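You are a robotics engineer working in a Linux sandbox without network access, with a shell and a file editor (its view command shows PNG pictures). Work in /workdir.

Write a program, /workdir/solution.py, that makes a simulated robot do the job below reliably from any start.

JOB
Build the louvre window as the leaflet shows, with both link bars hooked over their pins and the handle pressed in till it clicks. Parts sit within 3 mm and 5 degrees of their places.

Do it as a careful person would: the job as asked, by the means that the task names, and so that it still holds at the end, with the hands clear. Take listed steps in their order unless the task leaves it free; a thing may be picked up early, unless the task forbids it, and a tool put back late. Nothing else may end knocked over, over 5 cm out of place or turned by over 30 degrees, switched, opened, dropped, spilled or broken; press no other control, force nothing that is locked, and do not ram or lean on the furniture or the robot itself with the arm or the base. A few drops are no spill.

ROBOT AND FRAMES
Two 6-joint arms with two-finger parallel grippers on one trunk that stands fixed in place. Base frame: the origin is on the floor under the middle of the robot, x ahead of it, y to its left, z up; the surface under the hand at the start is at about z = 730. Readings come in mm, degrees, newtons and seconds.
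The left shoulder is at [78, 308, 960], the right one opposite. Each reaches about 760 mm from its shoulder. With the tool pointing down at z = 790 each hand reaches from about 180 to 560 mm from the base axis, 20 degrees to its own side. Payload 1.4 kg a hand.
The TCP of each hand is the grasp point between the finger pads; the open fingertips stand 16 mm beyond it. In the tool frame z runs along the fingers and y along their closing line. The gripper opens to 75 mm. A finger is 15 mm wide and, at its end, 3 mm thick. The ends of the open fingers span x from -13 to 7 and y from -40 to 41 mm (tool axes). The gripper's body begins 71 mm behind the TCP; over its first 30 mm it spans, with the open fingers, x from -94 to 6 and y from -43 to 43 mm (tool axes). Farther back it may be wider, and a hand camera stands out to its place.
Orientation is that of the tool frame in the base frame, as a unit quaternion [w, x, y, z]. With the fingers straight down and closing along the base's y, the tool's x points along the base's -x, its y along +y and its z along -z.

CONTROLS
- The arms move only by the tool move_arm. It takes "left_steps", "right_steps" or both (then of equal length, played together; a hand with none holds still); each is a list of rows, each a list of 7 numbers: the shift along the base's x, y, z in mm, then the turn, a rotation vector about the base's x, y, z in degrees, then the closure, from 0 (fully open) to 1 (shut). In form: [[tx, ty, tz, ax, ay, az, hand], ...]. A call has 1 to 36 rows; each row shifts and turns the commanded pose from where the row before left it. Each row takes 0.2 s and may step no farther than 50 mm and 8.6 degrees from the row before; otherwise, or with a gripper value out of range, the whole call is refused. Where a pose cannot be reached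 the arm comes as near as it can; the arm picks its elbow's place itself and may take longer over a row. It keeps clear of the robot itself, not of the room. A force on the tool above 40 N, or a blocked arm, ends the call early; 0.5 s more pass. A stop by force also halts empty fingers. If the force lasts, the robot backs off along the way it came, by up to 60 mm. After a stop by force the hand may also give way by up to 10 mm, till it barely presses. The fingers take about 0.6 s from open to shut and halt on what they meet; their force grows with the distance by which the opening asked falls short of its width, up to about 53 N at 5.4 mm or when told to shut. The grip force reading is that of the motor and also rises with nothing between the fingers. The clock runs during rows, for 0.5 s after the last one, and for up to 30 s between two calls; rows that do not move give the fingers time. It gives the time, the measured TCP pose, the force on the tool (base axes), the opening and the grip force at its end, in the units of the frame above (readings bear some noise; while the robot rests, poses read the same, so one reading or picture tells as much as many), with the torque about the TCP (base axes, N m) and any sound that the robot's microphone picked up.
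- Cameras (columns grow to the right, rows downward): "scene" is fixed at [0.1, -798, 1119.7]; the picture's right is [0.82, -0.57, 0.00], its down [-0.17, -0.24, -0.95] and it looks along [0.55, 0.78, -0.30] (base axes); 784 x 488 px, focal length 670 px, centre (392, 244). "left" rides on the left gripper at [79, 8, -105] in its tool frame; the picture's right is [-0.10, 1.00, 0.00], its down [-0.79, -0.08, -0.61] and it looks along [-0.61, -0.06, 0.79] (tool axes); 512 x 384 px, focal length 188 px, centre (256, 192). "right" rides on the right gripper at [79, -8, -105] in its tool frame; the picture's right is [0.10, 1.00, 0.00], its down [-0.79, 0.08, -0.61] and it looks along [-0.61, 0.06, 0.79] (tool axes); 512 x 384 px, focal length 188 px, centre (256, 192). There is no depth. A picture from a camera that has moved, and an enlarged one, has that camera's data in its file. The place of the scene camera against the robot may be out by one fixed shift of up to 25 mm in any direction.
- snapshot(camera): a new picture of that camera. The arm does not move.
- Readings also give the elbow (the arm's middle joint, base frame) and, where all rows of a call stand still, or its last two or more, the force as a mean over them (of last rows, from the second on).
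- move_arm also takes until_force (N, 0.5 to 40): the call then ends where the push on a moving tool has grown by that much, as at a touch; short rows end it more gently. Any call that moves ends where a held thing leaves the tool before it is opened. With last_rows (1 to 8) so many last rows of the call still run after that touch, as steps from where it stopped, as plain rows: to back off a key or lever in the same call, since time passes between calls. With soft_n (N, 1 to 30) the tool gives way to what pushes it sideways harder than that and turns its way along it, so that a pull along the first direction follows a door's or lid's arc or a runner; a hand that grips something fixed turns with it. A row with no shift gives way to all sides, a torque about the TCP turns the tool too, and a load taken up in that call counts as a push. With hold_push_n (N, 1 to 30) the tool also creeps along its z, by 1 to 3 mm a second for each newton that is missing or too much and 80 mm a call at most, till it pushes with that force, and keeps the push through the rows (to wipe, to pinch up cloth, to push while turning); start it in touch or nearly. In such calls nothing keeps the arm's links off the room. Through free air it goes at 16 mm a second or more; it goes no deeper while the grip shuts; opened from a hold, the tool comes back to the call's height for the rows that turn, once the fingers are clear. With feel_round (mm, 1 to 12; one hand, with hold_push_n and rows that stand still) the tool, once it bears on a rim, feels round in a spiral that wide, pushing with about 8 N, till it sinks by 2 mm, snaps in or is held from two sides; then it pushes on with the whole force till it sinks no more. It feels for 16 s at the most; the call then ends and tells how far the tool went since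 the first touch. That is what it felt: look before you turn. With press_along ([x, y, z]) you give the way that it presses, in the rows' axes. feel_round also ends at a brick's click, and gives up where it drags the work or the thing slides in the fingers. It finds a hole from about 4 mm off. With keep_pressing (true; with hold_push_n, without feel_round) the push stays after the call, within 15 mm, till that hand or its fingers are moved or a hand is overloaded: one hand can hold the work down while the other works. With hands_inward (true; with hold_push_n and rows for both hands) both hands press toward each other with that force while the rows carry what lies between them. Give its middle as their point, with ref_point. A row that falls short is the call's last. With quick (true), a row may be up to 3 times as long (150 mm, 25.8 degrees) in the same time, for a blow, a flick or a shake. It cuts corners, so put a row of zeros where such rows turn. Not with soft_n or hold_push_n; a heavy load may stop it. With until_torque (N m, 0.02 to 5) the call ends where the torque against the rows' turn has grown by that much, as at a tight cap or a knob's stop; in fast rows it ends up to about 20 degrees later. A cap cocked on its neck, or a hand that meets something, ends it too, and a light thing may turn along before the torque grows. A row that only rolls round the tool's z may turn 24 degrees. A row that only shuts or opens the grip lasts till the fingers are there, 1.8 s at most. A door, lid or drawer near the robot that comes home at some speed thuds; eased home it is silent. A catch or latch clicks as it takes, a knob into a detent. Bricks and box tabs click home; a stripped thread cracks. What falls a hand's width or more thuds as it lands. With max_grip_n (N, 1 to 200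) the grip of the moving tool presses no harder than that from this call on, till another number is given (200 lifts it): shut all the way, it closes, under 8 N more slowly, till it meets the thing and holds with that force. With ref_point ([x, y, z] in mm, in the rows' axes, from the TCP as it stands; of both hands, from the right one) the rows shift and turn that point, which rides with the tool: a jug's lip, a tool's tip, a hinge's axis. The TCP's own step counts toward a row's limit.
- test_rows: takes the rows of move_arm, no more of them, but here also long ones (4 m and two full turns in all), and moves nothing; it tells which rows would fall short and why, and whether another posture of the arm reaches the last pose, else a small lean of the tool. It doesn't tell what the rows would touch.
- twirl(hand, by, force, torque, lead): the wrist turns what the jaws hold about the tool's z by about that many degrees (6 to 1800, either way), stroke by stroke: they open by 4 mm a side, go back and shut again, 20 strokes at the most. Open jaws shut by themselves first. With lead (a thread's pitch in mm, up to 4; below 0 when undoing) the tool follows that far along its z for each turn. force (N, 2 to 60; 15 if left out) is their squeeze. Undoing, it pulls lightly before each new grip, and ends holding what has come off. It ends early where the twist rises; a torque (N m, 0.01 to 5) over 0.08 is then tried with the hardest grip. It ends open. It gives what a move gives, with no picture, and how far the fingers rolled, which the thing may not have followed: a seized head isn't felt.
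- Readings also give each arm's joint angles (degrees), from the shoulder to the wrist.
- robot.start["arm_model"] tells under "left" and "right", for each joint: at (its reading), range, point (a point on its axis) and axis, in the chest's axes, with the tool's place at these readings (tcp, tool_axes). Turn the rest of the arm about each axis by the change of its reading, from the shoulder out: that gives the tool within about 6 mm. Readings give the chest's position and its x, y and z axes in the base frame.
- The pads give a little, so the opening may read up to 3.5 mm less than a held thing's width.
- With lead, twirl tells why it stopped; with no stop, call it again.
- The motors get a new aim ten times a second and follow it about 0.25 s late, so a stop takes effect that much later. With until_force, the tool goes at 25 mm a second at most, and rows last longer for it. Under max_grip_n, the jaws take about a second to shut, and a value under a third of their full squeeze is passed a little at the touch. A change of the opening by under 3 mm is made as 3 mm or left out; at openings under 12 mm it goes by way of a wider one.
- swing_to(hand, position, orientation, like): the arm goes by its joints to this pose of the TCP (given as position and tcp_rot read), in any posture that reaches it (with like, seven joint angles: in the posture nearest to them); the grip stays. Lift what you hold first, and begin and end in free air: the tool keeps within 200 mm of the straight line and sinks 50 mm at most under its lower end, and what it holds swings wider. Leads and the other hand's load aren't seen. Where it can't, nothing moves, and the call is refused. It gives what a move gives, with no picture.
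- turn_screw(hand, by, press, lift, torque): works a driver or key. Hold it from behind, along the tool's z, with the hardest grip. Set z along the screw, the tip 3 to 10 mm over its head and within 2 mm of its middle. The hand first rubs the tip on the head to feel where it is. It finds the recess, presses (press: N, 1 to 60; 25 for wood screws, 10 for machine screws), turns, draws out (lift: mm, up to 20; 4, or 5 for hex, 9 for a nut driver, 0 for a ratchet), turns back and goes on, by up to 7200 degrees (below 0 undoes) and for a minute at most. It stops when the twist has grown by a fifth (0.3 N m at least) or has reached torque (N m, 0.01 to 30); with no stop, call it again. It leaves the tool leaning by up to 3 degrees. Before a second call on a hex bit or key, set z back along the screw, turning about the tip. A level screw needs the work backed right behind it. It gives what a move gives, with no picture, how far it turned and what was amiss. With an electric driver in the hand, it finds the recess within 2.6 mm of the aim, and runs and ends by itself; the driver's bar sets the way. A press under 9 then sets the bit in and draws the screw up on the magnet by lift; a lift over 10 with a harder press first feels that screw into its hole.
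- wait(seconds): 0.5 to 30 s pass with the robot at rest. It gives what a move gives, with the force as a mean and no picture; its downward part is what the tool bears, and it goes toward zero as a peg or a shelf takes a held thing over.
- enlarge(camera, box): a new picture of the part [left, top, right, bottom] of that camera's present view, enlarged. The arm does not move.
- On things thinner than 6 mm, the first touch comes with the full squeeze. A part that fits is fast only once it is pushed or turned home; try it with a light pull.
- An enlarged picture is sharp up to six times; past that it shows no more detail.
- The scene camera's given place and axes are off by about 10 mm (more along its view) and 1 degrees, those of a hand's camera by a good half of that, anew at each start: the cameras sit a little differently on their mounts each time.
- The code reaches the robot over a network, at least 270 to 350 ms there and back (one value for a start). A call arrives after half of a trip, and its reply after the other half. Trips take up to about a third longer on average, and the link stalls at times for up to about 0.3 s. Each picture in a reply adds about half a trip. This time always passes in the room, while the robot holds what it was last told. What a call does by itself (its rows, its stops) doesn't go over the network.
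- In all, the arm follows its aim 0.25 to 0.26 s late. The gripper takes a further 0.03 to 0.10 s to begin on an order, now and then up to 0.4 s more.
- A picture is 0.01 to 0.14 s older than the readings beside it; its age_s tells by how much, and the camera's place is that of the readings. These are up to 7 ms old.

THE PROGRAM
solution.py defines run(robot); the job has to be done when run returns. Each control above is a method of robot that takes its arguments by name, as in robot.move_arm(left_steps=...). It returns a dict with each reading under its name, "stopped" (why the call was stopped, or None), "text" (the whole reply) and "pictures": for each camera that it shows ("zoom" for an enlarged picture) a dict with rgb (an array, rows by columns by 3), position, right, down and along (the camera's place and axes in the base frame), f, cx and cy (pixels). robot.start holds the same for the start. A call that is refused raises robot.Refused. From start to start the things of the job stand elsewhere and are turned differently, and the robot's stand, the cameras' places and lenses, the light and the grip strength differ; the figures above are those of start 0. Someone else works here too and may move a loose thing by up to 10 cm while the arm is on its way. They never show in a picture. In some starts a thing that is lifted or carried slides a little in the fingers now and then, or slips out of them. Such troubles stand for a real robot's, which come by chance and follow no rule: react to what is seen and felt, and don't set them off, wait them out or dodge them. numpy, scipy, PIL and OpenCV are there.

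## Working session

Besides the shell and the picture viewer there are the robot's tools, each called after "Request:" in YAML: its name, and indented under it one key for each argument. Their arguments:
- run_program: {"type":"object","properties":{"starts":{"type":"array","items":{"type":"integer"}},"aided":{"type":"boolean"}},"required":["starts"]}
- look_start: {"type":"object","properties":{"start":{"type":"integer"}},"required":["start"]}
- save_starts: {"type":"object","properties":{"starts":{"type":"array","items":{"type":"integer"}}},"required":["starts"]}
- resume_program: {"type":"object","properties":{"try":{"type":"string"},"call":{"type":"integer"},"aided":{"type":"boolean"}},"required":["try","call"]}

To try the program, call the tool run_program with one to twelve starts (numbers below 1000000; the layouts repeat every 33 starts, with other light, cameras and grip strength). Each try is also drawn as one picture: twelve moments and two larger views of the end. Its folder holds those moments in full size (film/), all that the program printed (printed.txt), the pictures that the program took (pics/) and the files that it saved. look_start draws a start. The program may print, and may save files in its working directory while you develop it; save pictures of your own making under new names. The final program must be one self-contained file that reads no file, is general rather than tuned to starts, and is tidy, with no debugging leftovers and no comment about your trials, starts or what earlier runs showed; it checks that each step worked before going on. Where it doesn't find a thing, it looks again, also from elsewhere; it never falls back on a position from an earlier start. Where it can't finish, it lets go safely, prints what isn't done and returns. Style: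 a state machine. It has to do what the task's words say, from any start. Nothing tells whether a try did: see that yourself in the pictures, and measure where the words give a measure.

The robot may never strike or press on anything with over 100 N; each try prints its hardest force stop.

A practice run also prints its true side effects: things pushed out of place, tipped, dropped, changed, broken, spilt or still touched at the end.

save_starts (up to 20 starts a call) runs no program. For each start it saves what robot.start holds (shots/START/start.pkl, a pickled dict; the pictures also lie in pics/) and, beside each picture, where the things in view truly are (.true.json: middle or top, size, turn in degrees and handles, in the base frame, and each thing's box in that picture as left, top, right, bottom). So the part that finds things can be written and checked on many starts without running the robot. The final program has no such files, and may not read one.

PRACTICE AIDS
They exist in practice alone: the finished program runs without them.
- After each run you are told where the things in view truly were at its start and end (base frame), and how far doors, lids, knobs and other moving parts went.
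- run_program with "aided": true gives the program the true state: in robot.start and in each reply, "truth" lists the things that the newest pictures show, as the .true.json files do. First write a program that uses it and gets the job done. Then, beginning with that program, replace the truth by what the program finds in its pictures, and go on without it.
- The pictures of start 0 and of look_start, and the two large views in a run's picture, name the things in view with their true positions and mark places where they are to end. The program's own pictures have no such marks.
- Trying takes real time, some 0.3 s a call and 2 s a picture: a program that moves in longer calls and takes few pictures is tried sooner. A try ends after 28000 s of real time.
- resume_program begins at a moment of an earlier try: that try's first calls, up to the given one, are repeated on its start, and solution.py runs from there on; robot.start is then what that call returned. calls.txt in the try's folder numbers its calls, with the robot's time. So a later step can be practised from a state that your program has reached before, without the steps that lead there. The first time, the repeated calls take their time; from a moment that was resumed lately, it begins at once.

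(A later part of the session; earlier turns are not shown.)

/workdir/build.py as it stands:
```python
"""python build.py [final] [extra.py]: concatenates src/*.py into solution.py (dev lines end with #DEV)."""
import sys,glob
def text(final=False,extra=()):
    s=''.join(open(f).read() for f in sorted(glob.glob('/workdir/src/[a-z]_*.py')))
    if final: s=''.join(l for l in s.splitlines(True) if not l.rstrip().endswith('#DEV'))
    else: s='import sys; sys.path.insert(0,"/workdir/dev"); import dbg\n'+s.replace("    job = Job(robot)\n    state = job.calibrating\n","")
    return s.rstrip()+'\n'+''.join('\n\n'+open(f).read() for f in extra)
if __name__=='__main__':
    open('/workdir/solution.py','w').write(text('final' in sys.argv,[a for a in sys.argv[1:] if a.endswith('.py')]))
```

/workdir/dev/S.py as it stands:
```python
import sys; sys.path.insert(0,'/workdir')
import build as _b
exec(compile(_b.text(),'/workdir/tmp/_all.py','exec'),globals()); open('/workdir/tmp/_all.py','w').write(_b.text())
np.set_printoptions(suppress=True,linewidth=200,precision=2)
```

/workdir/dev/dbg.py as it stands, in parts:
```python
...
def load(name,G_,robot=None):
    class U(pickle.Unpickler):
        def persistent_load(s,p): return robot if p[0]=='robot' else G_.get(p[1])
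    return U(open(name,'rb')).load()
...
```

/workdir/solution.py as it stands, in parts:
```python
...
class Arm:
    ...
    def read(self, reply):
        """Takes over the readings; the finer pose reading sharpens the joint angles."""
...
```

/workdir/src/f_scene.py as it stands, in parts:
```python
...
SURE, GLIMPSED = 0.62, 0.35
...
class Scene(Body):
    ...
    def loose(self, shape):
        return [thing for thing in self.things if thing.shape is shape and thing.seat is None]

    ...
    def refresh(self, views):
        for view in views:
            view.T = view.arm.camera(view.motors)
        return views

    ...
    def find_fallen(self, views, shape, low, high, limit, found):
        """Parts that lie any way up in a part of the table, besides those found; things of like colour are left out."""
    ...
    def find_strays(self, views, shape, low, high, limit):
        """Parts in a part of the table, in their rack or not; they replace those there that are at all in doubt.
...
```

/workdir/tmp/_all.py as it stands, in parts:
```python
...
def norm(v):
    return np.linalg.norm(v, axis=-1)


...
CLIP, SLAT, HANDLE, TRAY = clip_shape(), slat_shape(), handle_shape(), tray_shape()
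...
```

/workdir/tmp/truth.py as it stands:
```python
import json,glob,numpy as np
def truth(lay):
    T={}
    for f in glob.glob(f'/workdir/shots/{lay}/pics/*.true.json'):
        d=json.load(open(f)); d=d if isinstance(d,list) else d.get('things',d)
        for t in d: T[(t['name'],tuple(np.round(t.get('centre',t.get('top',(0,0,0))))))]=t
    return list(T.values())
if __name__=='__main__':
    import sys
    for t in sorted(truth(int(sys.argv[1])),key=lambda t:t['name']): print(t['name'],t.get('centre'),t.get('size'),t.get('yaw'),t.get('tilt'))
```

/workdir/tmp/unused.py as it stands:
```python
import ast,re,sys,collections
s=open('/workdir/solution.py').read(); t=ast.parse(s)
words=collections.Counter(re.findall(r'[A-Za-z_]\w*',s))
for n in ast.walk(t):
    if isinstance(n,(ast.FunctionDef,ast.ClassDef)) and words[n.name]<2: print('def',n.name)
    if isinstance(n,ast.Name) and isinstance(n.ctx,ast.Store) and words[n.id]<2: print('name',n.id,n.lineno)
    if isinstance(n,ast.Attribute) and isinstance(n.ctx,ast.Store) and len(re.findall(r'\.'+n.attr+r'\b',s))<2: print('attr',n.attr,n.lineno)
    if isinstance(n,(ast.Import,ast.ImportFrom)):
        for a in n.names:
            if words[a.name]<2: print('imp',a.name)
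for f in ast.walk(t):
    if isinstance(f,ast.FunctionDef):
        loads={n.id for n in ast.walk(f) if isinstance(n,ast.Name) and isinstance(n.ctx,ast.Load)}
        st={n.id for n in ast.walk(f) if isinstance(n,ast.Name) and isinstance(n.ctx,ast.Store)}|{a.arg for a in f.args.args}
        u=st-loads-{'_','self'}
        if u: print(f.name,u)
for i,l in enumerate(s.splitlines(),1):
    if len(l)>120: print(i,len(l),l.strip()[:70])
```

Request:
save_starts:
  starts: [1120,1111,1092,1112,1119,1090,1100,1105,1116,1121,1102]

```text
shots/1120: start.pkl, pics/000_scene.true.json, pics/000_right.true.json, pics/000_left.true.json
shots/1111: start.pkl, pics/000_scene.true.json, pics/000_right.true.json, pics/000_left.true.json
shots/1092: start.pkl, pics/000_scene.true.json, pics/000_right.true.json, pics/000_left.true.json
shots/1112: start.pkl, pics/000_scene.true.json, pics/000_right.true.json, pics/000_left.true.json
shots/1119: start.pkl, pics/000_scene.true.json, pics/000_right.true.json, pics/000_left.true.json
shots/1090: start.pkl, pics/000_scene.true.json, pics/000_right.true.json, pics/000_left.true.json
shots/1100: start.pkl, pics/000_scene.true.json, pics/000_right.true.json, pics/000_left.true.json
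shots/1105: start.pkl, pics/000_scene.true.json, pics/000_right.true.json, pics/000_left.true.json
shots/1116: start.pkl, pics/000_scene.true.json, pics/000_right.true.json, pics/000_left.true.json
shots/1121: start.pkl, pics/000_scene.true.json, pics/000_right.true.json, pics/000_left.true.json
shots/1102: start.pkl, pics/000_scene.true.json, pics/000_right.true.json, pics/000_left.true.json
```

```bash
cd /workdir; cat > tmp/pp4.py <<'E'
import sys,time; sys.path.insert(0,'dev'); sys.path.insert(0,'tmp')
from S import *
import S as SS, picplay
from truth import truth
J=picplay.job(SS,'044_start1109','045_start1109'); dbg.log=lambda *a: None
LOW,HIGH=np.array([180,-580]),np.array([800,20])
for name in sys.argv[1:]:
    J.things,J.frame,_,J.arms,V,J.calibration=dbg.load('tmp/sv_%s.pkl'%name,vars(SS))
    lay=20 if name.startswith('1109') else int(name.split('start')[1])%33
    T=np.array([t['centre'] for t in truth(lay) if t['name']=='slat clip'])
    views=[v for v in V if v.arm.side=='right' and v.f>v.arm.lens['f']+1 or v.arm.side=='right' and False]
    views=[v for v in V if v.arm.side=='right']; views=[v for k,v in enumerate(views[-11:]) if k not in (0,3,6)]
    show=lambda ps:[('%.2f'%p.merit,int(norm(T-p.centre).min())) for p in ps]
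    J.things=[t for t in J.things if t.shape is not CLIP]; t=time.time()
    J.find_strays(J.refresh(views),CLIP,LOW,HIGH,6); print(name,'%.0fs'%(time.time()-t),show(J.loose(CLIP)),flush=True)
    clips=J.loose(CLIP); near=[min(norm(p.centre-o.centre) for o in clips if o is not p)+999*(p.merit<SURE) for p in clips]
    for k in np.argsort(near)[:2]:
        J.things.remove(clips[k]); t=time.time()
        new=J.find_fallen(J.refresh(views),CLIP,LOW,HIGH,2,[])
        print('   without',show([clips[k]]),'%.0fs'%(time.time()-t),[(*s,int(norm(p.centre-clips[k].centre))) for s,p in zip(show(new),new)],flush=True)
        J.things.append(clips[k])
E
(timeout 400 python tmp/pp4.py 1109_0 026_start48 026_start49 026_start53 > tmp/p0.txt 2>&1 &) ; timeout 400 python tmp/pp4.py 026_start56 027_start59 027_start82 027_start86 > tmp/p1.txt 2>&1; while pgrep -f pp4.py >/dev/null; do sleep 2; done; cat tmp/p0.txt tmp/p1.txt
```

```text
1109_0 43s [('0.76', 2), ('0.74', 3), ('0.72', 1), ('0.69', 2), ('0.63', 2), ('0.50', 2)]
   without [('0.63', 2)] 22s [('0.76', 1, 1), ('0.45', 103, 112)]
   without [('0.74', 3)] 21s [('0.75', 3, 1), ('0.49', 103, 193)]
026_start48 40s [('0.73', 1), ('0.69', 1), ('0.66', 1), ('0.63', 1), ('0.53', 2), ('0.45', 10)]
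   without [('0.66', 1)] 22s [('0.55', 2, 0)]
   without [('0.69', 1)] 22s [('0.67', 1, 0)]
026_start49 22s [('0.77', 1), ('0.74', 2), ('0.73', 1), ('0.71', 2), ('0.69', 1), ('0.68', 1)]
   without [('0.77', 1)] 19s [('0.75', 1, 0)]
   without [('0.71', 2)] 21s [('0.70', 1, 0)]
026_start53 43s [('0.81', 1), ('0.76', 1), ('0.72', 1), ('0.70', 1), ('0.55', 87), ('0.42', 4), ('0.79', 1)]
   without [('0.72', 1)] 15s [('0.69', 2, 1)]
   without [('0.79', 1)] 10s [('0.78', 1, 0)]
026_start56 26s [('0.79', 2), ('0.79', 2), ('0.76', 2), ('0.75', 2), ('0.71', 2), ('0.69', 2)]
   without [('0.79', 2)] 15s [('0.78', 2, 0)]
   without [('0.75', 2)] 14s [('0.75', 1, 1)]
027_start59 34s [('0.84', 1), ('0.81', 1), ('0.80', 2), ('0.75', 4), ('0.64', 2), ('0.81', 1)]
   without [('0.84', 1)] 17s [('0.84', 1, 0), ('0.42', 113, 203)]
   without [('0.81', 1)] 18s [('0.82', 2, 0), ('0.41', 113, 117)]
027_start82 41s [('0.69', 1), ('0.68', 2), ('0.66', 3), ('0.64', 1), ('0.58', 2), ('0.55', 2)]
   without [('0.68', 2)] 20s [('0.68', 2, 0)]
   without [('0.69', 1)] 19s [('0.70', 1, 0)]
027_start86 39s [('0.76', 3), ('0.76', 2), ('0.73', 2), ('0.72', 2), ('0.71', 1), ('0.61', 2)]
   without [('0.72', 2)] 22s [('0.72', 3, 2)]
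   without [('0.71', 1)] 23s [('0.70', 2, 0)]
```

```bash
cd /workdir; python build.py final; python tmp/unused.py; awk 'length>120' solution.py | wc -l; diff solution.py final_044.py; python -c "import ast;ast.parse(open('solution.py').read())"; grep -c "dbg\|DEV\|open(" solution.py; cp solution.py final_046.py; cp -r src src_046
```

```text
imp numpy
def run
0
1652,1655c1652
<         """Parts in a part of the table, in their rack or not; they replace those there that are at all in doubt.
< 
<         While a clip is unaccounted for, the views are searched once more, lest a finger come down on it.
<         """
---
>         """Parts in a part of the table, in their rack or not; they replace those there that are at all in doubt."""
1670,1671d1666
<         if shape is CLIP and sum(part.merit >= SURE for part in self.loose(CLIP)) < limit:
<             self.things += [part for part in self.find_fallen(views, CLIP, low, high, 2, []) if part.merit >= SURE]
0
```

Request:
run_program:
  starts: [1142,1122,1124,1126,1127,1128,1132,1137,1146,1147,1148,1150]

```text
start 1142: the program ran to its end; ended at 1086 s after 472 calls; force stops 0; side effects: none; picture: runs/047_start1142/film.png
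truly, at the start (base frame, mm): louvre frame middle [425.0, 123.0, 761.0], turned -88.0 degrees; glass slat middle [462.0, 450.0, 786.0], turned 0.0 degrees; glass slat middle [462.0, 395.0, 786.0], turned 0.0 degrees; glass slat middle [462.0, 340.0, 786.0], turned 0.0 degrees; slat clip middle [258.0, -130.0, 738.0], turned 3.0 degrees; slat clip middle [375.0, -297.0, 738.0], turned -87.0 degrees; slat clip middle [307.0, -208.0, 738.0], turned -3.0 degrees; slat clip middle [292.0, -101.0, 738.0], turned 5.0 degrees; slat clip middle [681.0, -138.0, 738.0], turned -158.0 degrees; slat clip middle [397.0, -109.0, 744.0], turned 91.0 degrees; link bar middle [462.0, -197.0, 748.0], turned -90.0 degrees; link bar middle [462.0, -237.0, 748.0], turned -90.0 degrees; louvre handle middle [554.0, -107.0, 776.0], turned 90.0 degrees; blue mailer left inner wall middle [357.0, -395.0, 731.0], turned to 0.0 degrees (shut 90.0, open 0.0); blue mailer left wall top middle [357.0, -425.0, 731.0], turned to 0.0 degrees (shut 90.0, open 0.0); blue mailer left outer wall middle [357.0, -456.0, 731.0], turned to -0.0 degrees (shut 90.0, open 0.0)
truly, at the end (base frame, mm): louvre frame middle [425.0, 123.0, 761.0], turned -88.0 degrees; glass slat middle [337.0, 120.0, 789.0], turned -89.0 degrees; glass slat middle [425.0, 123.0, 789.0], turned -88.0 degrees; glass slat middle [512.0, 126.0, 789.0], turned -89.0 degrees; slat clip middle [422.0, 230.0, 780.0], turned 92.0 degrees; slat clip middle [516.0, 19.0, 780.0], turned -88.0 degrees; slat clip middle [510.0, 232.0, 780.0], turned 92.0 degrees; slat clip middle [334.0, 227.0, 780.0], turned 92.0 degrees; slat clip middle [340.0, 14.0, 780.0], turned -88.0 degrees; slat clip middle [428.0, 16.0, 780.0], turned -88.0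 degrees; link bar middle [422.0, 239.0, 809.0], turned -88.0 degrees; link bar middle [428.0, 7.0, 809.0], turned -88.0 degrees; louvre handle middle [384.0, -17.0, 815.0], turned 119.0 degrees; blue mailer left inner wall middle [357.0, -395.0, 731.0], turned to 0.0 degrees (shut 90.0, open 0.0); blue mailer left wall top middle [357.0, -425.0, 731.0], turned to 0.0 degrees (shut 90.0, open 0.0); blue mailer left front ear middle [274.0, -463.0, 731.0], turned to -0.0 degrees (shut 90.0, open 0.0)
truly, parts that move: blue mailer left inner wall turns from 90 (shut) to 0 (open) degrees: 0 at the start, 0 to 0 on the way, 0 at the end; blue mailer left wall top turns from 90 (shut) to 0 (open) degrees: 0 at the start, 0 to 0 on the way, 0 at the end; blue mailer left outer wall turns from 90 (shut) to 0 (open) degrees: -0 at the start, -0 to -0 on the way, -0 at the end; blue mailer left front ear turns from 90 (shut) to 0 (open) degrees: -0 at the start, -0 to -0 on the way, -0 at the end; blue mailer left back ear turns from 90 (shut) to 0 (open) degrees: 0 at the start, 0 to 0 on the way, 0 at the end; blue mailer left lid wing turns from 90 (shut) to 0 (open) degrees: 0 at the start, 0 to 0 on the way, 0 at the end
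While picking: the fingers did not close on the part as they should

start 1122: the program ran to its end; ended at 1090 s after 491 calls; force stops 0; side effects: none; picture: runs/047_start1122/film.png
truly, at the start (base frame, mm): louvre frame middle [416.0, 44.0, 761.0], turned -86.0 degrees; glass slat middle [462.0, 350.0, 786.0], turned 0.0 degrees; glass slat middle [462.0, 295.0, 786.0], turned 0.0 degrees; glass slat middle [462.0, 240.0, 786.0], turned 0.0 degrees; slat clip middle [600.0, -246.0, 740.0], turned -78.0 degrees; slat clip middle [252.0, -75.0, 746.0], turned -98.0 degrees; slat clip middle [300.0, -193.0, 751.0], turned -62.0 degrees; slat clip middle [350.0, -271.0, 740.0], turned -101.0 degrees; slat clip middle [275.0, -228.0, 738.0], turned -48.0 degrees; slat clip middle [483.0, -402.0, 738.0], turned 110.0 degrees; link bar middle [462.0, -297.0, 748.0], turned -90.0 degrees; link bar middle [462.0, -337.0, 748.0], turned -90.0 degrees; louvre handle middle [554.0, -207.0, 776.0], turned 90.0 degrees; green plug middle [280.0, 679.0, 738.0], turned 0.0 degrees; blue mailer left inner wall middle [357.0, -495.0, 731.0], turned to 0.0 degrees (shut 90.0, open 0.0); blue mailer left wall top middle [357.0, -526.0, 731.0], turned to 0.0 degrees (shut 90.0, open 0.0)
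truly, at the end (base frame, mm): louvre frame middle [416.0, 44.0, 761.0], turned -86.0 degrees; glass slat middle [505.0, 49.0, 789.0], turned -86.0 degrees; glass slat middle [416.0, 45.0, 789.0], turned -86.0 degrees; glass slat middle [328.0, 39.0, 789.0], turned -87.0 degrees; slat clip middle [423.0, -62.0, 780.0], turned -86.0 degrees; slat clip middle [511.0, -57.0, 780.0], turned -86.0 degrees; slat clip middle [497.0, 156.0, 780.0], turned 94.0 degrees; slat clip middle [335.0, -68.0, 780.0], turned -86.0 degrees; slat clip middle [410.0, 151.0, 780.0], turned 94.0 degrees; slat clip middle [322.0, 145.0, 780.0], turned 94.0 degrees; link bar middle [424.0, -71.0, 809.0], turned -86.0 degrees; link bar middle [410.0, 159.0, 809.0], turned -86.0 degrees; louvre handle middle [381.0, -97.0, 815.0], turned 123.0 degrees; blue mailer left inner wall middle [357.0, -495.0, 731.0], turned to 0.0 degrees (shut 90.0, open 0.0); blue mailer left wall top middle [357.0, -526.0, 731.0], turned to 0.0 degrees (shut 90.0, open 0.0); blue mailer left front ear middle [274.0, -563.0, 731.0], turned to -0.0 degrees (shut 90.0, open 0.0)
truly, parts that move: blue mailer left inner wall turns from 90 (shut) to 0 (open) degrees: 0 at the start, 0 to 0 on the way, 0 at the end; blue mailer left wall top turns from 90 (shut) to 0 (open) degrees: 0 at the start, 0 to 0 on the way, 0 at the end; blue mailer left front ear turns from 90 (shut) to 0 (open) degrees: -0 at the start, -0 to -0 on the way, -0 at the end; blue mailer left back ear turns from 90 (shut) to 0 (open) degrees: 0 at the start, 0 to 0 on the way, 0 at the end; blue mailer left outer wall turns from 90 (shut) to 0 (open) degrees: -0 at the start, -0 to -0 on the way, -0 at the end; blue mailer left lid wing turns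 from 90 (shut) to 0 (open) degrees: 0 at the start, 0 to 0 on the way, 0 at the end

start 1124: the program ran to its end; ended at 1107 s after 489 calls; force stops 0; side effects: none; picture: runs/047_start1124/film.png
truly, at the start (base frame, mm): louvre frame middle [434.0, 39.0, 761.0], turned -97.0 degrees; glass slat middle [462.0, 350.0, 786.0], turned 0.0 degrees; glass slat middle [462.0, 295.0, 786.0], turned 0.0 degrees; glass slat middle [462.0, 240.0, 786.0], turned 0.0 degrees; slat clip middle [371.0, -278.0, 748.0], turned -63.0 degrees; slat clip middle [318.0, -188.0, 739.0], turned -46.0 degrees; slat clip middle [299.0, -290.0, 738.0], turned -92.0 degrees; slat clip middle [596.0, -235.0, 742.0], turned 78.0 degrees; slat clip middle [515.0, -426.0, 738.0], turned 111.0 degrees; slat clip middle [312.0, -254.0, 752.0], turned -102.0 degrees; link bar middle [462.0, -297.0, 748.0], turned -90.0 degrees; link bar middle [462.0, -337.0, 748.0], turned -90.0 degrees; louvre handle middle [554.0, -207.0, 776.0], turned 90.0 degrees; green plug middle [280.0, 679.0, 738.0], turned 0.0 degrees; blue mailer left inner wall middle [357.0, -495.0, 731.0], turned to 0.0 degrees (shut 90.0, open 0.0); blue mailer left wall top middle [357.0, -526.0, 731.0], turned to 0.0 degrees (shut 90.0, open 0.0)
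truly, at the end (base frame, mm): louvre frame middle [434.0, 39.0, 761.0], turned -97.0 degrees; glass slat middle [346.0, 50.0, 789.0], turned -97.0 degrees; glass slat middle [434.0, 40.0, 789.0], turned -98.0 degrees; glass slat middle [522.0, 28.0, 789.0], turned -98.0 degrees; slat clip middle [507.0, -78.0, 780.0], turned -97.0 degrees; slat clip middle [448.0, 145.0, 780.0], turned 83.0 degrees; slat clip middle [420.0, -66.0, 780.0], turned -97.0 degrees; slat clip middle [333.0, -55.0, 780.0], turned -97.0 degrees; slat clip middle [361.0, 156.0, 780.0], turned 83.0 degrees; link bar middle [450.0, 154.0, 809.0], turned -97.0 degrees; link bar middle [419.0, -75.0, 809.0], turned 82.0 degrees; louvre handle middle [372.0, -93.0, 815.0], turned 132.0 degrees; blue mailer left inner wall middle [357.0, -495.0, 731.0], turned to 0.0 degrees (shut 90.0, open 0.0); blue mailer left wall top middle [357.0, -526.0, 731.0], turned to 0.0 degrees (shut 90.0, open 0.0); blue mailer left front ear middle [274.0, -563.0, 731.0], turned to -0.0 degrees (shut 90.0, open 0.0); blue mailer left outer wall middle [357.0, -556.0, 731.0], turned to -0.0 degrees (shut 90.0, open 0.0)
truly, parts that move: blue mailer left inner wall turns from 90 (shut) to 0 (open) degrees: 0 at the start, 0 to 0 on the way, 0 at the end; blue mailer left wall top turns from 90 (shut) to 0 (open) degrees: 0 at the start, 0 to 0 on the way, 0 at the end; blue mailer left front ear turns from 90 (shut) to 0 (open) degrees: -0 at the start, -0 to -0 on the way, -0 at the end; blue mailer left back ear turns from 90 (shut) to 0 (open) degrees: 0 at the start, 0 to 0 on the way, 0 at the end; blue mailer left outer wall turns from 90 (shut) to 0 (open) degrees: -0 at the start, -0 to -0 on the way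, -0 at the end; blue mailer left lid wing turns from 90 (shut) to 0 (open) degrees: 0 at the start, 0 to 0 on the way, 0 at the end; blue mailer lid turns from 90 (shut) to 0 (open) degrees: -0 at the start, -0 to -0 on the way, -0 at the end
While lining up: the part has slipped out

start 1126: the program ran to its end; ended at 1258 s after 519 calls; force stops 0; side effects: none; picture: runs/047_start1126/film.png
truly, at the start (base frame, mm): louvre frame middle [350.0, 145.0, 761.0], turned -92.0 degrees; glass slat middle [362.0, 450.0, 786.0], turned 0.0 degrees; glass slat middle [362.0, 395.0, 786.0], turned 0.0 degrees; glass slat middle [362.0, 340.0, 786.0], turned 0.0 degrees; slat clip middle [204.0, -165.0, 738.0], turned -167.0 degrees; slat clip middle [229.0, -73.0, 738.0], turned 159.0 degrees; slat clip middle [482.0, -154.0, 743.0], turned 111.0 degrees; slat clip middle [221.0, -138.0, 749.0], turned -59.0 degrees; slat clip middle [295.0, -307.0, 738.0], turned -121.0 degrees; slat clip middle [362.0, -88.0, 744.0], turned 1.0 degrees; link bar middle [362.0, -197.0, 748.0], turned -90.0 degrees; link bar middle [362.0, -237.0, 748.0], turned -90.0 degrees; louvre handle middle [454.0, -107.0, 776.0], turned 90.0 degrees; blue mailer left inner wall middle [257.0, -395.0, 731.0], turned to 0.0 degrees (shut 90.0, open 0.0); blue mailer left wall top middle [257.0, -426.0, 731.0], turned to 0.0 degrees (shut 90.0, open 0.0); louvre leaflet middle [621.0, 125.0, 863.0], turned -90.0 degrees
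truly, at the end (base frame, mm): louvre frame middle [350.0, 145.0, 761.0], turned -92.0 degrees; glass slat middle [263.0, 148.0, 789.0], turned -92.0 degrees; glass slat middle [350.0, 145.0, 789.0], turned -92.0 degrees; glass slat middle [438.0, 142.0, 789.0], turned -92.0 degrees; slat clip middle [347.0, 38.0, 780.0], turned -92.0 degrees; slat clip middle [267.0, 255.0, 780.0], turned 88.0 degrees; slat clip middle [355.0, 251.0, 780.0], turned 88.0 degrees; slat clip middle [434.0, 35.0, 780.0], turned -92.0 degrees; slat clip middle [442.0, 248.0, 780.0], turned 88.0 degrees; slat clip middle [259.0, 42.0, 780.0], turned -92.0 degrees; link bar middle [355.0, 260.0, 809.0], turned -92.0 degrees; link bar middle [346.0, 30.0, 809.0], turned -92.0 degrees; louvre handle middle [302.0, 8.0, 815.0], turned 57.0 degrees; blue mailer left inner wall middle [257.0, -395.0, 731.0], turned to 0.0 degrees (shut 90.0, open 0.0); blue mailer left wall top middle [257.0, -426.0, 731.0], turned to 0.0 degrees (shut 90.0, open 0.0); blue mailer left back ear middle [340.0, -463.0, 731.0], turned to 0.0 degrees (shut 90.0, open 0.0)
truly, parts that move: blue mailer left inner wall turns from 90 (shut) to 0 (open) degrees: 0 at the start, 0 to 0 on the way, 0 at the end; blue mailer left wall top turns from 90 (shut) to 0 (open) degrees: 0 at the start, 0 to 0 on the way, 0 at the end; blue mailer left outer wall turns from 90 (shut) to 0 (open) degrees: -0 at the start, -0 to -0 on the way, -0 at the end; blue mailer left lid wing turns from 90 (shut) to 0 (open) degrees: 0 at the start, 0 to 0 on the way, 0 at the end; blue mailer left back ear turns from 90 (shut) to 0 (open) degrees: 0 at the start, 0 to 0 on the way, 0 at the end; blue mailer lid turns from 90 (shut)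 to 0 (open) degrees: -0 at the start, -0 to -0 on the way, -0 at the end
While picking: the fingers did not close on the part as they should
While picking: the fingers did not close on the part as they should
While picking: the fingers did not close on the part as they should
While picking: the fingers did not close on the part as they should

start 1127: the program ran to its end; ended at 1207 s after 493 calls; force stops 0; side effects: none; picture: runs/047_start1127/film.png
truly, at the start (base frame, mm): louvre frame middle [464.0, 49.0, 761.0], turned -85.0 degrees; glass slat middle [512.0, 350.0, 786.0], turned 0.0 degrees; glass slat middle [512.0, 295.0, 786.0], turned 0.0 degrees; glass slat middle [512.0, 240.0, 786.0], turned 0.0 degrees; slat clip middle [635.0, -409.0, 738.0], turned 95.0 degrees; slat clip middle [539.0, -216.0, 781.0], turned -27.0 degrees; slat clip middle [583.0, -171.0, 744.0], turned 154.0 degrees; slat clip middle [764.0, -244.0, 738.0], turned -109.0 degrees; slat clip middle [381.0, -164.0, 740.0], turned 150.0 degrees; slat clip middle [307.0, -277.0, 738.0], turned -35.0 degrees; link bar middle [512.0, -297.0, 748.0], turned -90.0 degrees; link bar middle [512.0, -337.0, 748.0], turned -90.0 degrees; louvre handle middle [604.0, -207.0, 776.0], turned 90.0 degrees; blue mailer left front ear middle [325.0, -563.0, 731.0], turned to -0.0 degrees (shut 90.0, open 0.0); blue mailer left inner wall middle [407.0, -495.0, 731.0], turned to 0.0 degrees (shut 90.0, open 0.0); blue mailer left wall top middle [407.0, -525.0, 731.0], turned to 0.0 degrees (shut 90.0, open 0.0)
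truly, at the end (base frame, mm): louvre frame middle [464.0, 49.0, 761.0], turned -85.0 degrees; glass slat middle [552.0, 58.0, 789.0], turned -85.0 degrees; glass slat middle [464.0, 49.0, 789.0], turned -85.0 degrees; glass slat middle [376.0, 40.0, 789.0], turned -85.0 degrees; slat clip middle [367.0, 147.0, 780.0], turned 95.0 degrees; slat clip middle [474.0, -57.0, 780.0], turned -85.0 degrees; slat clip middle [387.0, -66.0, 780.0], turned -85.0 degrees; slat clip middle [562.0, -48.0, 780.0], turned -85.0 degrees; link bar middle [454.0, 164.0, 809.0], turned -84.0 degrees; link bar middle [475.0, -66.0, 809.0], turned -84.0 degrees; louvre handle middle [434.0, -93.0, 815.0], turned 106.0 degrees; blue mailer left inner wall middle [407.0, -495.0, 731.0], turned to 0.0 degrees (shut 90.0, open 0.0); blue mailer left front ear middle [325.0, -563.0, 731.0], turned to -0.0 degrees (shut 90.0, open 0.0); blue mailer left wall top middle [407.0, -525.0, 731.0], turned to 0.0 degrees (shut 90.0, open 0.0); blue mailer left outer wall middle [407.0, -556.0, 731.0], turned to -0.0 degrees (shut 90.0, open 0.0); blue mailer left back ear middle [490.0, -563.0, 731.0], turned to 0.0 degrees (shut 90.0, open 0.0)
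truly, parts that move: blue mailer left front ear turns from 90 (shut) to 0 (open) degrees: -0 at the start, -0 to -0 on the way, -0 at the end; blue mailer left inner wall turns from 90 (shut) to 0 (open) degrees: 0 at the start, 0 to 0 on the way, 0 at the end; blue mailer left wall top turns from 90 (shut) to 0 (open) degrees: 0 at the start, 0 to 0 on the way, 0 at the end; blue mailer left outer wall turns from 90 (shut) to 0 (open) degrees: -0 at the start, -0 to -0 on the way, -0 at the end; blue mailer left back ear turns from 90 (shut) to 0 (open) degrees: 0 at the start, 0 to 0 on the way, 0 at the end; blue mailer left lid wing turns from 90 (shut) to 0 (open) degrees: 0 at the start, 0 to 0 on the way, 0 at the end
While picking: the clip is not where it was

start 1128: the program ran to its end; ended at 1040 s after 454 calls; force stops 0; side effects: none; picture: runs/047_start1128/film.png
truly, at the start (base frame, mm): louvre frame middle [422.0, 39.0, 761.0], turned -87.0 degrees; glass slat middle [462.0, 350.0, 786.0], turned 0.0 degrees; glass slat middle [462.0, 295.0, 786.0], turned 0.0 degrees; glass slat middle [462.0, 240.0, 786.0], turned 0.0 degrees; slat clip middle [306.0, -152.0, 738.0], turned -106.0 degrees; slat clip middle [319.0, -411.0, 738.0], turned 55.0 degrees; slat clip middle [467.0, -252.0, 751.0], turned 60.0 degrees; slat clip middle [394.0, -200.0, 781.0], turned -14.0 degrees; slat clip middle [470.0, -444.0, 738.0], turned 55.0 degrees; slat clip middle [305.0, -221.0, 738.0], turned 35.0 degrees; link bar middle [462.0, -297.0, 748.0], turned -90.0 degrees; link bar middle [462.0, -337.0, 748.0], turned -90.0 degrees; louvre handle middle [554.0, -207.0, 776.0], turned 90.0 degrees; blue mailer left front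 ear middle [274.0, -563.0, 731.0], turned to -0.0 degrees (shut 90.0, open 0.0); blue mailer left inner wall middle [357.0, -495.0, 731.0], turned to 0.0 degrees (shut 90.0, open 0.0); blue mailer left wall top middle [357.0, -526.0, 731.0], turned to 0.0 degrees (shut 90.0, open 0.0)
truly, at the end (base frame, mm): louvre frame middle [421.0, 39.0, 761.0], turned -87.0 degrees; glass slat middle [333.0, 32.0, 789.0], turned -86.0 degrees; glass slat middle [422.0, 38.0, 789.0], turned -87.0 degrees; glass slat middle [509.0, 45.0, 789.0], turned -87.0 degrees; slat clip middle [327.0, 140.0, 780.0], turned 93.0 degrees; slat clip middle [340.0, -73.0, 780.0], turned -87.0 degrees; slat clip middle [516.0, -63.0, 780.0], turned -87.0 degrees; slat clip middle [503.0, 150.0, 780.0], turned 94.0 degrees; slat clip middle [428.0, -68.0, 780.0], turned -87.0 degrees; slat clip middle [415.0, 145.0, 780.0], turned 93.0 degrees; link bar middle [428.0, -77.0, 809.0], turned -86.0 degrees; link bar middle [414.0, 153.0, 809.0], turned -86.0 degrees; louvre handle middle [386.0, -103.0, 815.0], turned 123.0 degrees; blue mailer left inner wall middle [357.0, -495.0, 731.0], turned to 0.0 degrees (shut 90.0, open 0.0); blue mailer left wall top middle [357.0, -526.0, 731.0], turned to 0.0 degrees (shut 90.0, open 0.0); blue mailer left outer wall middle [357.0, -556.0, 731.0], turned to -0.0 degrees (shut 90.0, open 0.0)
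truly, parts that move: blue mailer left front ear turns from 90 (shut) to 0 (open) degrees: -0 at the start, -0 to -0 on the way, -0 at the end; blue mailer left inner wall turns from 90 (shut) to 0 (open) degrees: 0 at the start, 0 to 0 on the way, 0 at the end; blue mailer left wall top turns from 90 (shut) to 0 (open) degrees: 0 at the start, 0 to 0 on the way, 0 at the end; blue mailer left outer wall turns from 90 (shut) to 0 (open) degrees: -0 at the start, -0 to -0 on the way, -0 at the end; blue mailer left back ear turns from 90 (shut) to 0 (open) degrees: 0 at the start, 0 to 0 on the way, 0 at the end; blue mailer left lid wing turns from 90 (shut) to 0 (open) degrees: 0 at the start, 0 to 0 on the way, 0 at the end

start 1132: the program ran to its end; ended at 1037 s after 461 calls; force stops 0; side effects: none; picture: runs/047_start1132/film.png
truly, at the start (base frame, mm): louvre frame middle [360.0, -4.0, 761.0], turned -8.0 degrees; glass slat middle [412.0, 300.0, 786.0], turned 0.0 degrees; glass slat middle [412.0, 245.0, 786.0], turned 0.0 degrees; glass slat middle [412.0, 190.0, 786.0], turned 0.0 degrees; slat clip middle [269.0, -411.0, 738.0], turned 2.0 degrees; slat clip middle [477.0, -453.0, 738.0], turned 89.0 degrees; slat clip middle [555.0, -269.0, 738.0], turned 10.0 degrees; slat clip middle [620.0, -356.0, 738.0], turned 11.0 degrees; slat clip middle [259.0, -280.0, 738.0], turned 66.0 degrees; slat clip middle [457.0, -189.0, 778.0], turned 92.0 degrees; link bar middle [412.0, -347.0, 748.0], turned -90.0 degrees; link bar middle [412.0, -387.0, 748.0], turned -90.0 degrees; louvre handle middle [504.0, -257.0, 776.0], turned 90.0 degrees; blue mailer left inner wall middle [307.0, -545.0, 731.0], turned to 0.0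 degrees (shut 90.0, open 0.0); louvre leaflet middle [671.0, 13.0, 863.0], turned -88.0 degrees; blue mailer left wall top middle [307.0, -576.0, 731.0], turned to 0.0 degrees (shut 90.0, open 0.0)
truly, at the end (base frame, mm): louvre frame middle [360.0, -4.0, 761.0], turned -8.0 degrees; glass slat middle [372.0, 83.0, 789.0], turned -8.0 degrees; glass slat middle [362.0, -4.0, 789.0], turned -8.0 degrees; glass slat middle [350.0, -92.0, 789.0], turned -8.0 degrees; slat clip middle [255.0, 10.0, 780.0], turned 172.0 degrees; slat clip middle [243.0, -78.0, 780.0], turned 172.0 degrees; slat clip middle [478.0, 69.0, 780.0], turned -8.0 degrees; slat clip middle [455.0, -106.0, 780.0], turned -7.0 degrees; slat clip middle [466.0, -18.0, 780.0], turned -8.0 degrees; slat clip middle [266.0, 97.0, 780.0], turned 172.0 degrees; link bar middle [247.0, 11.0, 809.0], turned -8.0 degrees; link bar middle [474.0, -20.0, 809.0], turned -7.0 degrees; louvre handle middle [492.0, -66.0, 815.0], turned 122.0 degrees; blue mailer left inner wall middle [307.0, -545.0, 731.0], turned to 0.0 degrees (shut 90.0, open 0.0); blue mailer left wall top middle [307.0, -576.0, 731.0], turned to 0.0 degrees (shut 90.0, open 0.0); blue mailer left outer wall middle [307.0, -606.0, 731.0], turned to -0.0 degrees (shut 90.0, open 0.0)
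truly, parts that move: blue mailer left inner wall turns from 90 (shut) to 0 (open) degrees: 0 at the start, 0 to 0 on the way, 0 at the end; blue mailer left wall top turns from 90 (shut) to 0 (open) degrees: 0 at the start, 0 to 0 on the way, 0 at the end; blue mailer left outer wall turns from 90 (shut) to 0 (open) degrees: -0 at the start, -0 to -0 on the way, -0 at the end; blue mailer left lid wing turns from 90 (shut) to 0 (open) degrees: 0 at the start, 0 to 0 on the way, 0 at the end; blue mailer left back ear turns from 90 (shut) to 0 (open) degrees: 0 at the start, 0 to 0 on the way, 0 at the end; blue mailer left front ear turns from 90 (shut) to 0 (open) degrees: -0 at the start, -0 to -0 on the way, -0 at the end
While picking: the right hand can't go straight to where it should

start 1137: the program ran to its end; ended at 1208 s after 515 calls; force stops 0; side effects: none; picture: runs/047_start1137/film.png
truly, at the start (base frame, mm): louvre frame middle [379.0, 97.0, 761.0], turned -89.0 degrees; glass slat middle [412.0, 400.0, 786.0], turned 0.0 degrees; glass slat middle [412.0, 345.0, 786.0], turned 0.0 degrees; glass slat middle [412.0, 290.0, 786.0], turned 0.0 degrees; slat clip middle [461.0, -123.0, 781.0], turned -116.0 degrees; slat clip middle [455.0, -375.0, 738.0], turned 95.0 degrees; slat clip middle [224.0, -129.0, 738.0], turned 97.0 degrees; slat clip middle [545.0, -123.0, 738.0], turned -152.0 degrees; slat clip middle [506.0, -197.0, 744.0], turned -77.0 degrees; slat clip middle [400.0, -151.0, 781.0], turned 123.0 degrees; link bar middle [412.0, -247.0, 748.0], turned -90.0 degrees; link bar middle [412.0, -287.0, 748.0], turned -90.0 degrees; louvre handle middle [504.0, -157.0, 776.0], turned 90.0 degrees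; blue mailer left inner wall middle [307.0, -445.0, 731.0], turned to 0.0 degrees (shut 90.0, open 0.0); blue mailer left wall top middle [307.0, -476.0, 731.0], turned to 0.0 degrees (shut 90.0, open 0.0); louvre leaflet middle [662.0, 140.0, 863.0], turned -94.0 degrees
truly, at the end (base frame, mm): louvre frame middle [379.0, 97.0, 761.0], turned -89.0 degrees; glass slat middle [291.0, 94.0, 789.0], turned -89.0 degrees; glass slat middle [378.0, 96.0, 789.0], turned -89.0 degrees; glass slat middle [466.0, 98.0, 789.0], turned -89.0 degrees; slat clip middle [381.0, -10.0, 780.0], turned -87.0 degrees; slat clip middle [376.0, 203.0, 780.0], turned 91.0 degrees; slat clip middle [288.0, 201.0, 780.0], turned 91.0 degrees; slat clip middle [293.0, -12.0, 780.0], turned -89.0 degrees; slat clip middle [469.0, -8.0, 780.0], turned -88.0 degrees; slat clip middle [464.0, 205.0, 780.0], turned 91.0 degrees; link bar middle [382.0, -18.0, 809.0], turned -88.0 degrees; link bar middle [376.0, 212.0, 809.0], turned 91.0 degrees; louvre handle middle [338.0, -43.0, 815.0], turned 142.0 degrees; blue mailer left inner wall middle [307.0, -445.0, 731.0], turned to 0.0 degrees (shut 90.0, open 0.0); blue mailer left wall top middle [307.0, -476.0, 731.0], turned to 0.0 degrees (shut 90.0, open 0.0); blue mailer left outer wall middle [307.0, -506.0, 731.0], turned to -0.0 degrees (shut 90.0, open 0.0)
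truly, parts that move: blue mailer left inner wall turns from 90 (shut) to 0 (open) degrees: 0 at the start, 0 to 0 on the way, 0 at the end; blue mailer left wall top turns from 90 (shut) to 0 (open) degrees: 0 at the start, 0 to 0 on the way, 0 at the end; blue mailer left outer wall turns from 90 (shut) to 0 (open) degrees: -0 at the start, -0 to -0 on the way, -0 at the end; blue mailer left back ear turns from 90 (shut) to 0 (open) degrees: 0 at the start, 0 to 0 on the way, 0 at the end; blue mailer left lid wing turns from 90 (shut) to 0 (open) degrees: 0 at the start, 0 to 0 on the way, 0 at the end; blue mailer left front ear turns from 90 (shut) to 0 (open) degrees: -0 at the start, -0 to -0 on the way, -0 at the end
While picking: the clip is not where it was
While lining up: the clip can't be made out in the hand
While lining up: the clip can't be made out in the hand
While picking: the part is caught

start 1146: the program ran to its end; ended at 1114 s after 487 calls; force stops 0; side effects: none; picture: runs/047_start1146/film.png
truly, at the start (base frame, mm): louvre frame middle [387.0, 75.0, 761.0], turned -90.0 degrees; glass slat middle [412.0, 400.0, 786.0], turned 0.0 degrees; glass slat middle [412.0, 345.0, 786.0], turned 0.0 degrees; glass slat middle [412.0, 290.0, 786.0], turned 0.0 degrees; slat clip middle [555.0, -364.0, 738.0], turned 91.0 degrees; slat clip middle [257.0, -139.0, 738.0], turned -26.0 degrees; slat clip middle [362.0, -157.0, 781.0], turned -50.0 degrees; slat clip middle [217.0, -362.0, 738.0], turned 93.0 degrees; slat clip middle [223.0, -261.0, 738.0], turned 22.0 degrees; slat clip middle [418.0, -134.0, 752.0], turned -89.0 degrees; link bar middle [412.0, -247.0, 748.0], turned -90.0 degrees; link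 bar middle [412.0, -287.0, 748.0], turned -90.0 degrees; louvre handle middle [504.0, -157.0, 776.0], turned 90.0 degrees; blue mailer left inner wall middle [307.0, -445.0, 731.0], turned to 0.0 degrees (shut 90.0, open 0.0); louvre leaflet middle [663.0, 51.0, 863.0], turned -87.0 degrees; blue mailer left wall top middle [307.0, -476.0, 731.0], turned to 0.0 degrees (shut 90.0, open 0.0)
truly, at the end (base frame, mm): louvre frame middle [387.0, 75.0, 761.0], turned -90.0 degrees; glass slat middle [299.0, 75.0, 789.0], turned -90.0 degrees; glass slat middle [387.0, 75.0, 789.0], turned -90.0 degrees; glass slat middle [474.0, 76.0, 789.0], turned -90.0 degrees; slat clip middle [299.0, 182.0, 780.0], turned 90.0 degrees; slat clip middle [475.0, -31.0, 780.0], turned -90.0 degrees; slat clip middle [475.0, 182.0, 780.0], turned 90.0 degrees; slat clip middle [387.0, -31.0, 780.0], turned -90.0 degrees; slat clip middle [299.0, -31.0, 780.0], turned -90.0 degrees; slat clip middle [387.0, 182.0, 780.0], turned 90.0 degrees; link bar middle [387.0, 191.0, 809.0], turned 90.0 degrees; link bar middle [387.0, -40.0, 809.0], turned -90.0 degrees; louvre handle middle [343.0, -64.0, 815.0], turned 140.0 degrees; blue mailer left inner wall middle [307.0, -445.0, 731.0], turned to 0.0 degrees (shut 90.0, open 0.0); blue mailer left wall top middle [307.0, -476.0, 731.0], turned to 0.0 degrees (shut 90.0, open 0.0); blue mailer left outer wall middle [307.0, -506.0, 731.0], turned to -0.0 degrees (shut 90.0, open 0.0)
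truly, parts that move: blue mailer left inner wall turns from 90 (shut) to 0 (open) degrees: 0 at the start, 0 to 0 on the way, 0 at the end; blue mailer left wall top turns from 90 (shut) to 0 (open) degrees: 0 at the start, 0 to 0 on the way, 0 at the end; blue mailer left front ear turns from 90 (shut) to 0 (open) degrees: -0 at the start, -0 to -0 on the way, -0 at the end; blue mailer left back ear turns from 90 (shut) to 0 (open) degrees: 0 at the start, 0 to 0 on the way, 0 at the end; blue mailer left lid wing turns from 90 (shut) to 0 (open) degrees: 0 at the start, 0 to 0 on the way, 0 at the end; blue mailer left outer wall turns from 90 (shut) to 0 (open) degrees: -0 at the start, -0 to -0 on the way, -0 at the end

start 1147: the program ran to its end; ended at 1294 s after 564 calls; force stops 0; side effects: none; picture: runs/047_start1147/film.png
truly, at the start (base frame, mm): louvre frame middle [453.0, 150.0, 761.0], turned -87.0 degrees; glass slat middle [512.0, 450.0, 786.0], turned 0.0 degrees; glass slat middle [512.0, 395.0, 786.0], turned 0.0 degrees; glass slat middle [512.0, 340.0, 786.0], turned 0.0 degrees; slat clip middle [336.0, -174.0, 738.0], turned -103.0 degrees; slat clip middle [726.0, -98.0, 738.0], turned -98.0 degrees; slat clip middle [340.0, -307.0, 738.0], turned -117.0 degrees; slat clip middle [714.0, -187.0, 738.0], turned -87.0 degrees; slat clip middle [632.0, -318.0, 738.0], turned 149.0 degrees; slat clip middle [326.0, -115.0, 738.0], turned 77.0 degrees; link bar middle [512.0, -197.0, 748.0], turned -90.0 degrees; link bar middle [512.0, -237.0, 748.0], turned -90.0 degrees; louvre handle middle [604.0, -107.0, 776.0], turned 90.0 degrees; blue mailer left front ear middle [324.0, -463.0, 731.0], turned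 to -0.0 degrees (shut 90.0, open 0.0); blue mailer front wall middle [323.0, -580.0, 731.0], turned to 0.0 degrees (shut 90.0, open 0.0); blue mailer left outer wall middle [407.0, -456.0, 731.0], turned to -0.0 degrees (shut 90.0, open 0.0)
truly, at the end (base frame, mm): louvre frame middle [453.0, 150.0, 761.0], turned -87.0 degrees; glass slat middle [541.0, 154.0, 789.0], turned -87.0 degrees; glass slat middle [366.0, 146.0, 789.0], turned -87.0 degrees; glass slat middle [453.0, 151.0, 789.0], turned -87.0 degrees; slat clip middle [360.0, 252.0, 780.0], turned 93.0 degrees; slat clip middle [370.0, 39.0, 780.0], turned -87.0 degrees; slat clip middle [448.0, 257.0, 780.0], turned 93.0 degrees; slat clip middle [458.0, 43.0, 780.0], turned -87.0 degrees; slat clip middle [546.0, 47.0, 780.0], turned -87.0 degrees; slat clip middle [536.0, 260.0, 780.0], turned 93.0 degrees; link bar middle [447.0, 265.0, 809.0], turned -88.0 degrees; link bar middle [459.0, 35.0, 809.0], turned -87.0 degrees; louvre handle middle [416.0, 9.0, 815.0], turned 135.0 degrees; blue mailer left front ear middle [324.0, -463.0, 731.0], turned to -0.0 degrees (shut 90.0, open 0.0); blue mailer left inner wall middle [407.0, -395.0, 731.0], turned to 0.0 degrees (shut 90.0, open 0.0); blue mailer left wall top middle [407.0, -426.0, 731.0], turned to 0.0 degrees (shut 90.0, open 0.0)
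truly, parts that move: blue mailer left front ear turns from 90 (shut) to 0 (open) degrees: -0 at the start, -0 to -0 on the way, -0 at the end; blue mailer front wall turns from 90 (shut) to 0 (open) degrees: 0 at the start, 0 to 0 on the way, 0 at the end; blue mailer left outer wall turns from 90 (shut) to 0 (open) degrees: -0 at the start, -0 to -0 on the way, -0 at the end; blue mailer left inner wall turns from 90 (shut) to 0 (open) degrees: 0 at the start, 0 to 0 on the way, 0 at the end; blue mailer left wall top turns from 90 (shut) to 0 (open) degrees: 0 at the start, 0 to 0 on the way, 0 at the end; blue mailer left back ear turns from 90 (shut) to 0 (open) degrees: 0 at the start, 0 to 0 on the way, 0 at the end; blue mailer left lid wing turns from 90 (shut) to 0 (open) degrees: 0 at the start, 0 to 0 on the way, 0 at the end; blue mailer lid turns from 90 (shut) to 0 (open) degrees: -0 at the start, -0 to -0 on the way, -0 at the end
While inserting: the link bar does not go in

start 1148: the program ran to its end; ended at 1106 s after 479 calls; force stops 0; side effects: none; picture: runs/047_start1148/film.png
truly, at the start (base frame, mm): louvre frame middle [476.0, 38.0, 761.0], turned -92.0 degrees; glass slat middle [512.0, 350.0, 786.0], turned 0.0 degrees; glass slat middle [512.0, 295.0, 786.0], turned 0.0 degrees; glass slat middle [512.0, 240.0, 786.0], turned 0.0 degrees; slat clip middle [371.0, -181.0, 738.0], turned 152.0 degrees; slat clip middle [482.0, -168.0, 781.0], turned 90.0 degrees; slat clip middle [344.0, -267.0, 738.0], turned -110.0 degrees; slat clip middle [524.0, -421.0, 738.0], turned -61.0 degrees; slat clip middle [734.0, -223.0, 738.0], turned -75.0 degrees; slat clip middle [606.0, -241.0, 752.0], turned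 -143.0 degrees; link bar middle [512.0, -297.0, 748.0], turned -90.0 degrees; link bar middle [512.0, -337.0, 748.0], turned -90.0 degrees; louvre handle middle [604.0, -207.0, 776.0], turned 90.0 degrees; blue mailer left front ear middle [324.0, -563.0, 731.0], turned to -0.0 degrees (shut 90.0, open 0.0); blue mailer left inner wall middle [407.0, -495.0, 731.0], turned to 0.0 degrees (shut 90.0, open 0.0); blue mailer left wall top middle [407.0, -526.0, 731.0], turned to 0.0 degrees (shut 90.0, open 0.0)
truly, at the end (base frame, mm): louvre frame middle [476.0, 38.0, 761.0], turned -92.0 degrees; glass slat middle [388.0, 40.0, 789.0], turned -91.0 degrees; glass slat middle [475.0, 38.0, 789.0], turned -91.0 degrees; glass slat middle [564.0, 36.0, 789.0], turned -91.0 degrees; slat clip middle [561.0, -71.0, 780.0], turned -92.0 degrees; slat clip middle [567.0, 142.0, 780.0], turned 88.0 degrees; slat clip middle [478.0, 145.0, 780.0], turned 88.0 degrees; slat clip middle [473.0, -68.0, 780.0], turned -92.0 degrees; slat clip middle [385.0, -66.0, 780.0], turned -91.0 degrees; slat clip middle [391.0, 147.0, 780.0], turned 88.0 degrees; link bar middle [472.0, -77.0, 809.0], turned -91.0 degrees; link bar middle [479.0, 152.0, 809.0], turned -91.0 degrees; louvre handle middle [428.0, -99.0, 815.0], turned 103.0 degrees; blue mailer left inner wall middle [407.0, -495.0, 731.0], turned to 0.0 degrees (shut 90.0, open 0.0); blue mailer left front ear middle [324.0, -563.0, 731.0], turned to -0.0 degrees (shut 90.0, open 0.0); blue mailer left wall top middle [407.0, -526.0, 731.0], turned to 0.0 degrees (shut 90.0, open 0.0)
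truly, parts that move: blue mailer left front ear turns from 90 (shut) to 0 (open) degrees: -0 at the start, -0 to -0 on the way, -0 at the end; blue mailer left inner wall turns from 90 (shut) to 0 (open) degrees: 0 at the start, 0 to 0 on the way, 0 at the end; blue mailer left wall top turns from 90 (shut) to 0 (open) degrees: 0 at the start, 0 to 0 on the way, 0 at the end; blue mailer left back ear turns from 90 (shut) to 0 (open) degrees: 0 at the start, 0 to 0 on the way, 0 at the end; blue mailer left outer wall turns from 90 (shut) to 0 (open) degrees: -0 at the start, -0 to -0 on the way, -0 at the end; blue mailer left lid wing turns from 90 (shut) to 0 (open) degrees: 0 at the start, 0 to 0 on the way, 0 at the end
While lining up: the frame is not where it was

start 1150: the program ran to its end; ended at 1109 s after 482 calls; force stops 0; side effects: none; picture: runs/047_start1150/film.png
truly, at the start (base frame, mm): louvre frame middle [400.0, 104.0, 761.0], turned -92.0 degrees; glass slat middle [462.0, 400.0, 786.0], turned 0.0 degrees; glass slat middle [462.0, 345.0, 786.0], turned 0.0 degrees; glass slat middle [462.0, 290.0, 786.0], turned 0.0 degrees; slat clip middle [401.0, -205.0, 781.0], turned 104.0 degrees; slat clip middle [391.0, -98.0, 742.0], turned -98.0 degrees; slat clip middle [521.0, -156.0, 744.0], turned 0.0 degrees; slat clip middle [679.0, -123.0, 738.0], turned -78.0 degrees; slat clip middle [338.0, -157.0, 742.0], turned -88.0 degrees; slat clip middle [545.0, -373.0, 738.0], turned 151.0 degrees; link bar middle [462.0, -247.0, 748.0], turned -90.0 degrees; link bar middle [462.0, -287.0, 748.0], turned -90.0 degrees; louvre handle middle [554.0, -157.0, 776.0], turned 90.0 degrees; blue mailer left front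 ear middle [274.0, -513.0, 731.0], turned to -0.0 degrees (shut 90.0, open 0.0); blue mailer left wall top middle [357.0, -476.0, 731.0], turned to 0.0 degrees (shut 90.0, open 0.0); blue mailer left inner wall middle [357.0, -445.0, 731.0], turned to 0.0 degrees (shut 90.0, open 0.0)
truly, at the end (base frame, mm): louvre frame middle [400.0, 104.0, 761.0], turned -92.0 degrees; glass slat middle [313.0, 106.0, 789.0], turned -92.0 degrees; glass slat middle [401.0, 104.0, 789.0], turned -92.0 degrees; glass slat middle [488.0, 102.0, 789.0], turned -91.0 degrees; slat clip middle [491.0, 208.0, 780.0], turned 88.0 degrees; slat clip middle [404.0, 210.0, 780.0], turned 88.0 degrees; slat clip middle [310.0, 0.0, 780.0], turned -92.0 degrees; slat clip middle [398.0, -3.0, 780.0], turned -92.0 degrees; slat clip middle [316.0, 213.0, 780.0], turned 88.0 degrees; slat clip middle [486.0, -5.0, 780.0], turned -92.0 degrees; link bar middle [404.0, 219.0, 809.0], turned 89.0 degrees; link bar middle [397.0, -11.0, 809.0], turned -92.0 degrees; louvre handle middle [353.0, -34.0, 815.0], turned 138.0 degrees; blue mailer left inner wall middle [357.0, -445.0, 731.0], turned to 0.0 degrees (shut 90.0, open 0.0); blue mailer left wall top middle [357.0, -476.0, 731.0], turned to 0.0 degrees (shut 90.0, open 0.0); blue mailer left front ear middle [274.0, -513.0, 731.0], turned to -0.0 degrees (shut 90.0, open 0.0)
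truly, parts that move: blue mailer left front ear turns from 90 (shut) to 0 (open) degrees: -0 at the start, -0 to -0 on the way, -0 at the end; blue mailer left wall top turns from 90 (shut) to 0 (open) degrees: 0 at the start, 0 to 0 on the way, 0 at the end; blue mailer left inner wall turns from 90 (shut) to 0 (open) degrees: 0 at the start, 0 to 0 on the way, 0 at the end; blue mailer left outer wall turns from 90 (shut) to 0 (open) degrees: -0 at the start, -0 to -0 on the way, -0 at the end; blue mailer left back ear turns from 90 (shut) to 0 (open) degrees: 0 at the start, 0 to 0 on the way, 0 at the end; blue mailer left lid wing turns from 90 (shut) to 0 (open) degrees: 0 at the start, 0 to 0 on the way, 0 at the end
```

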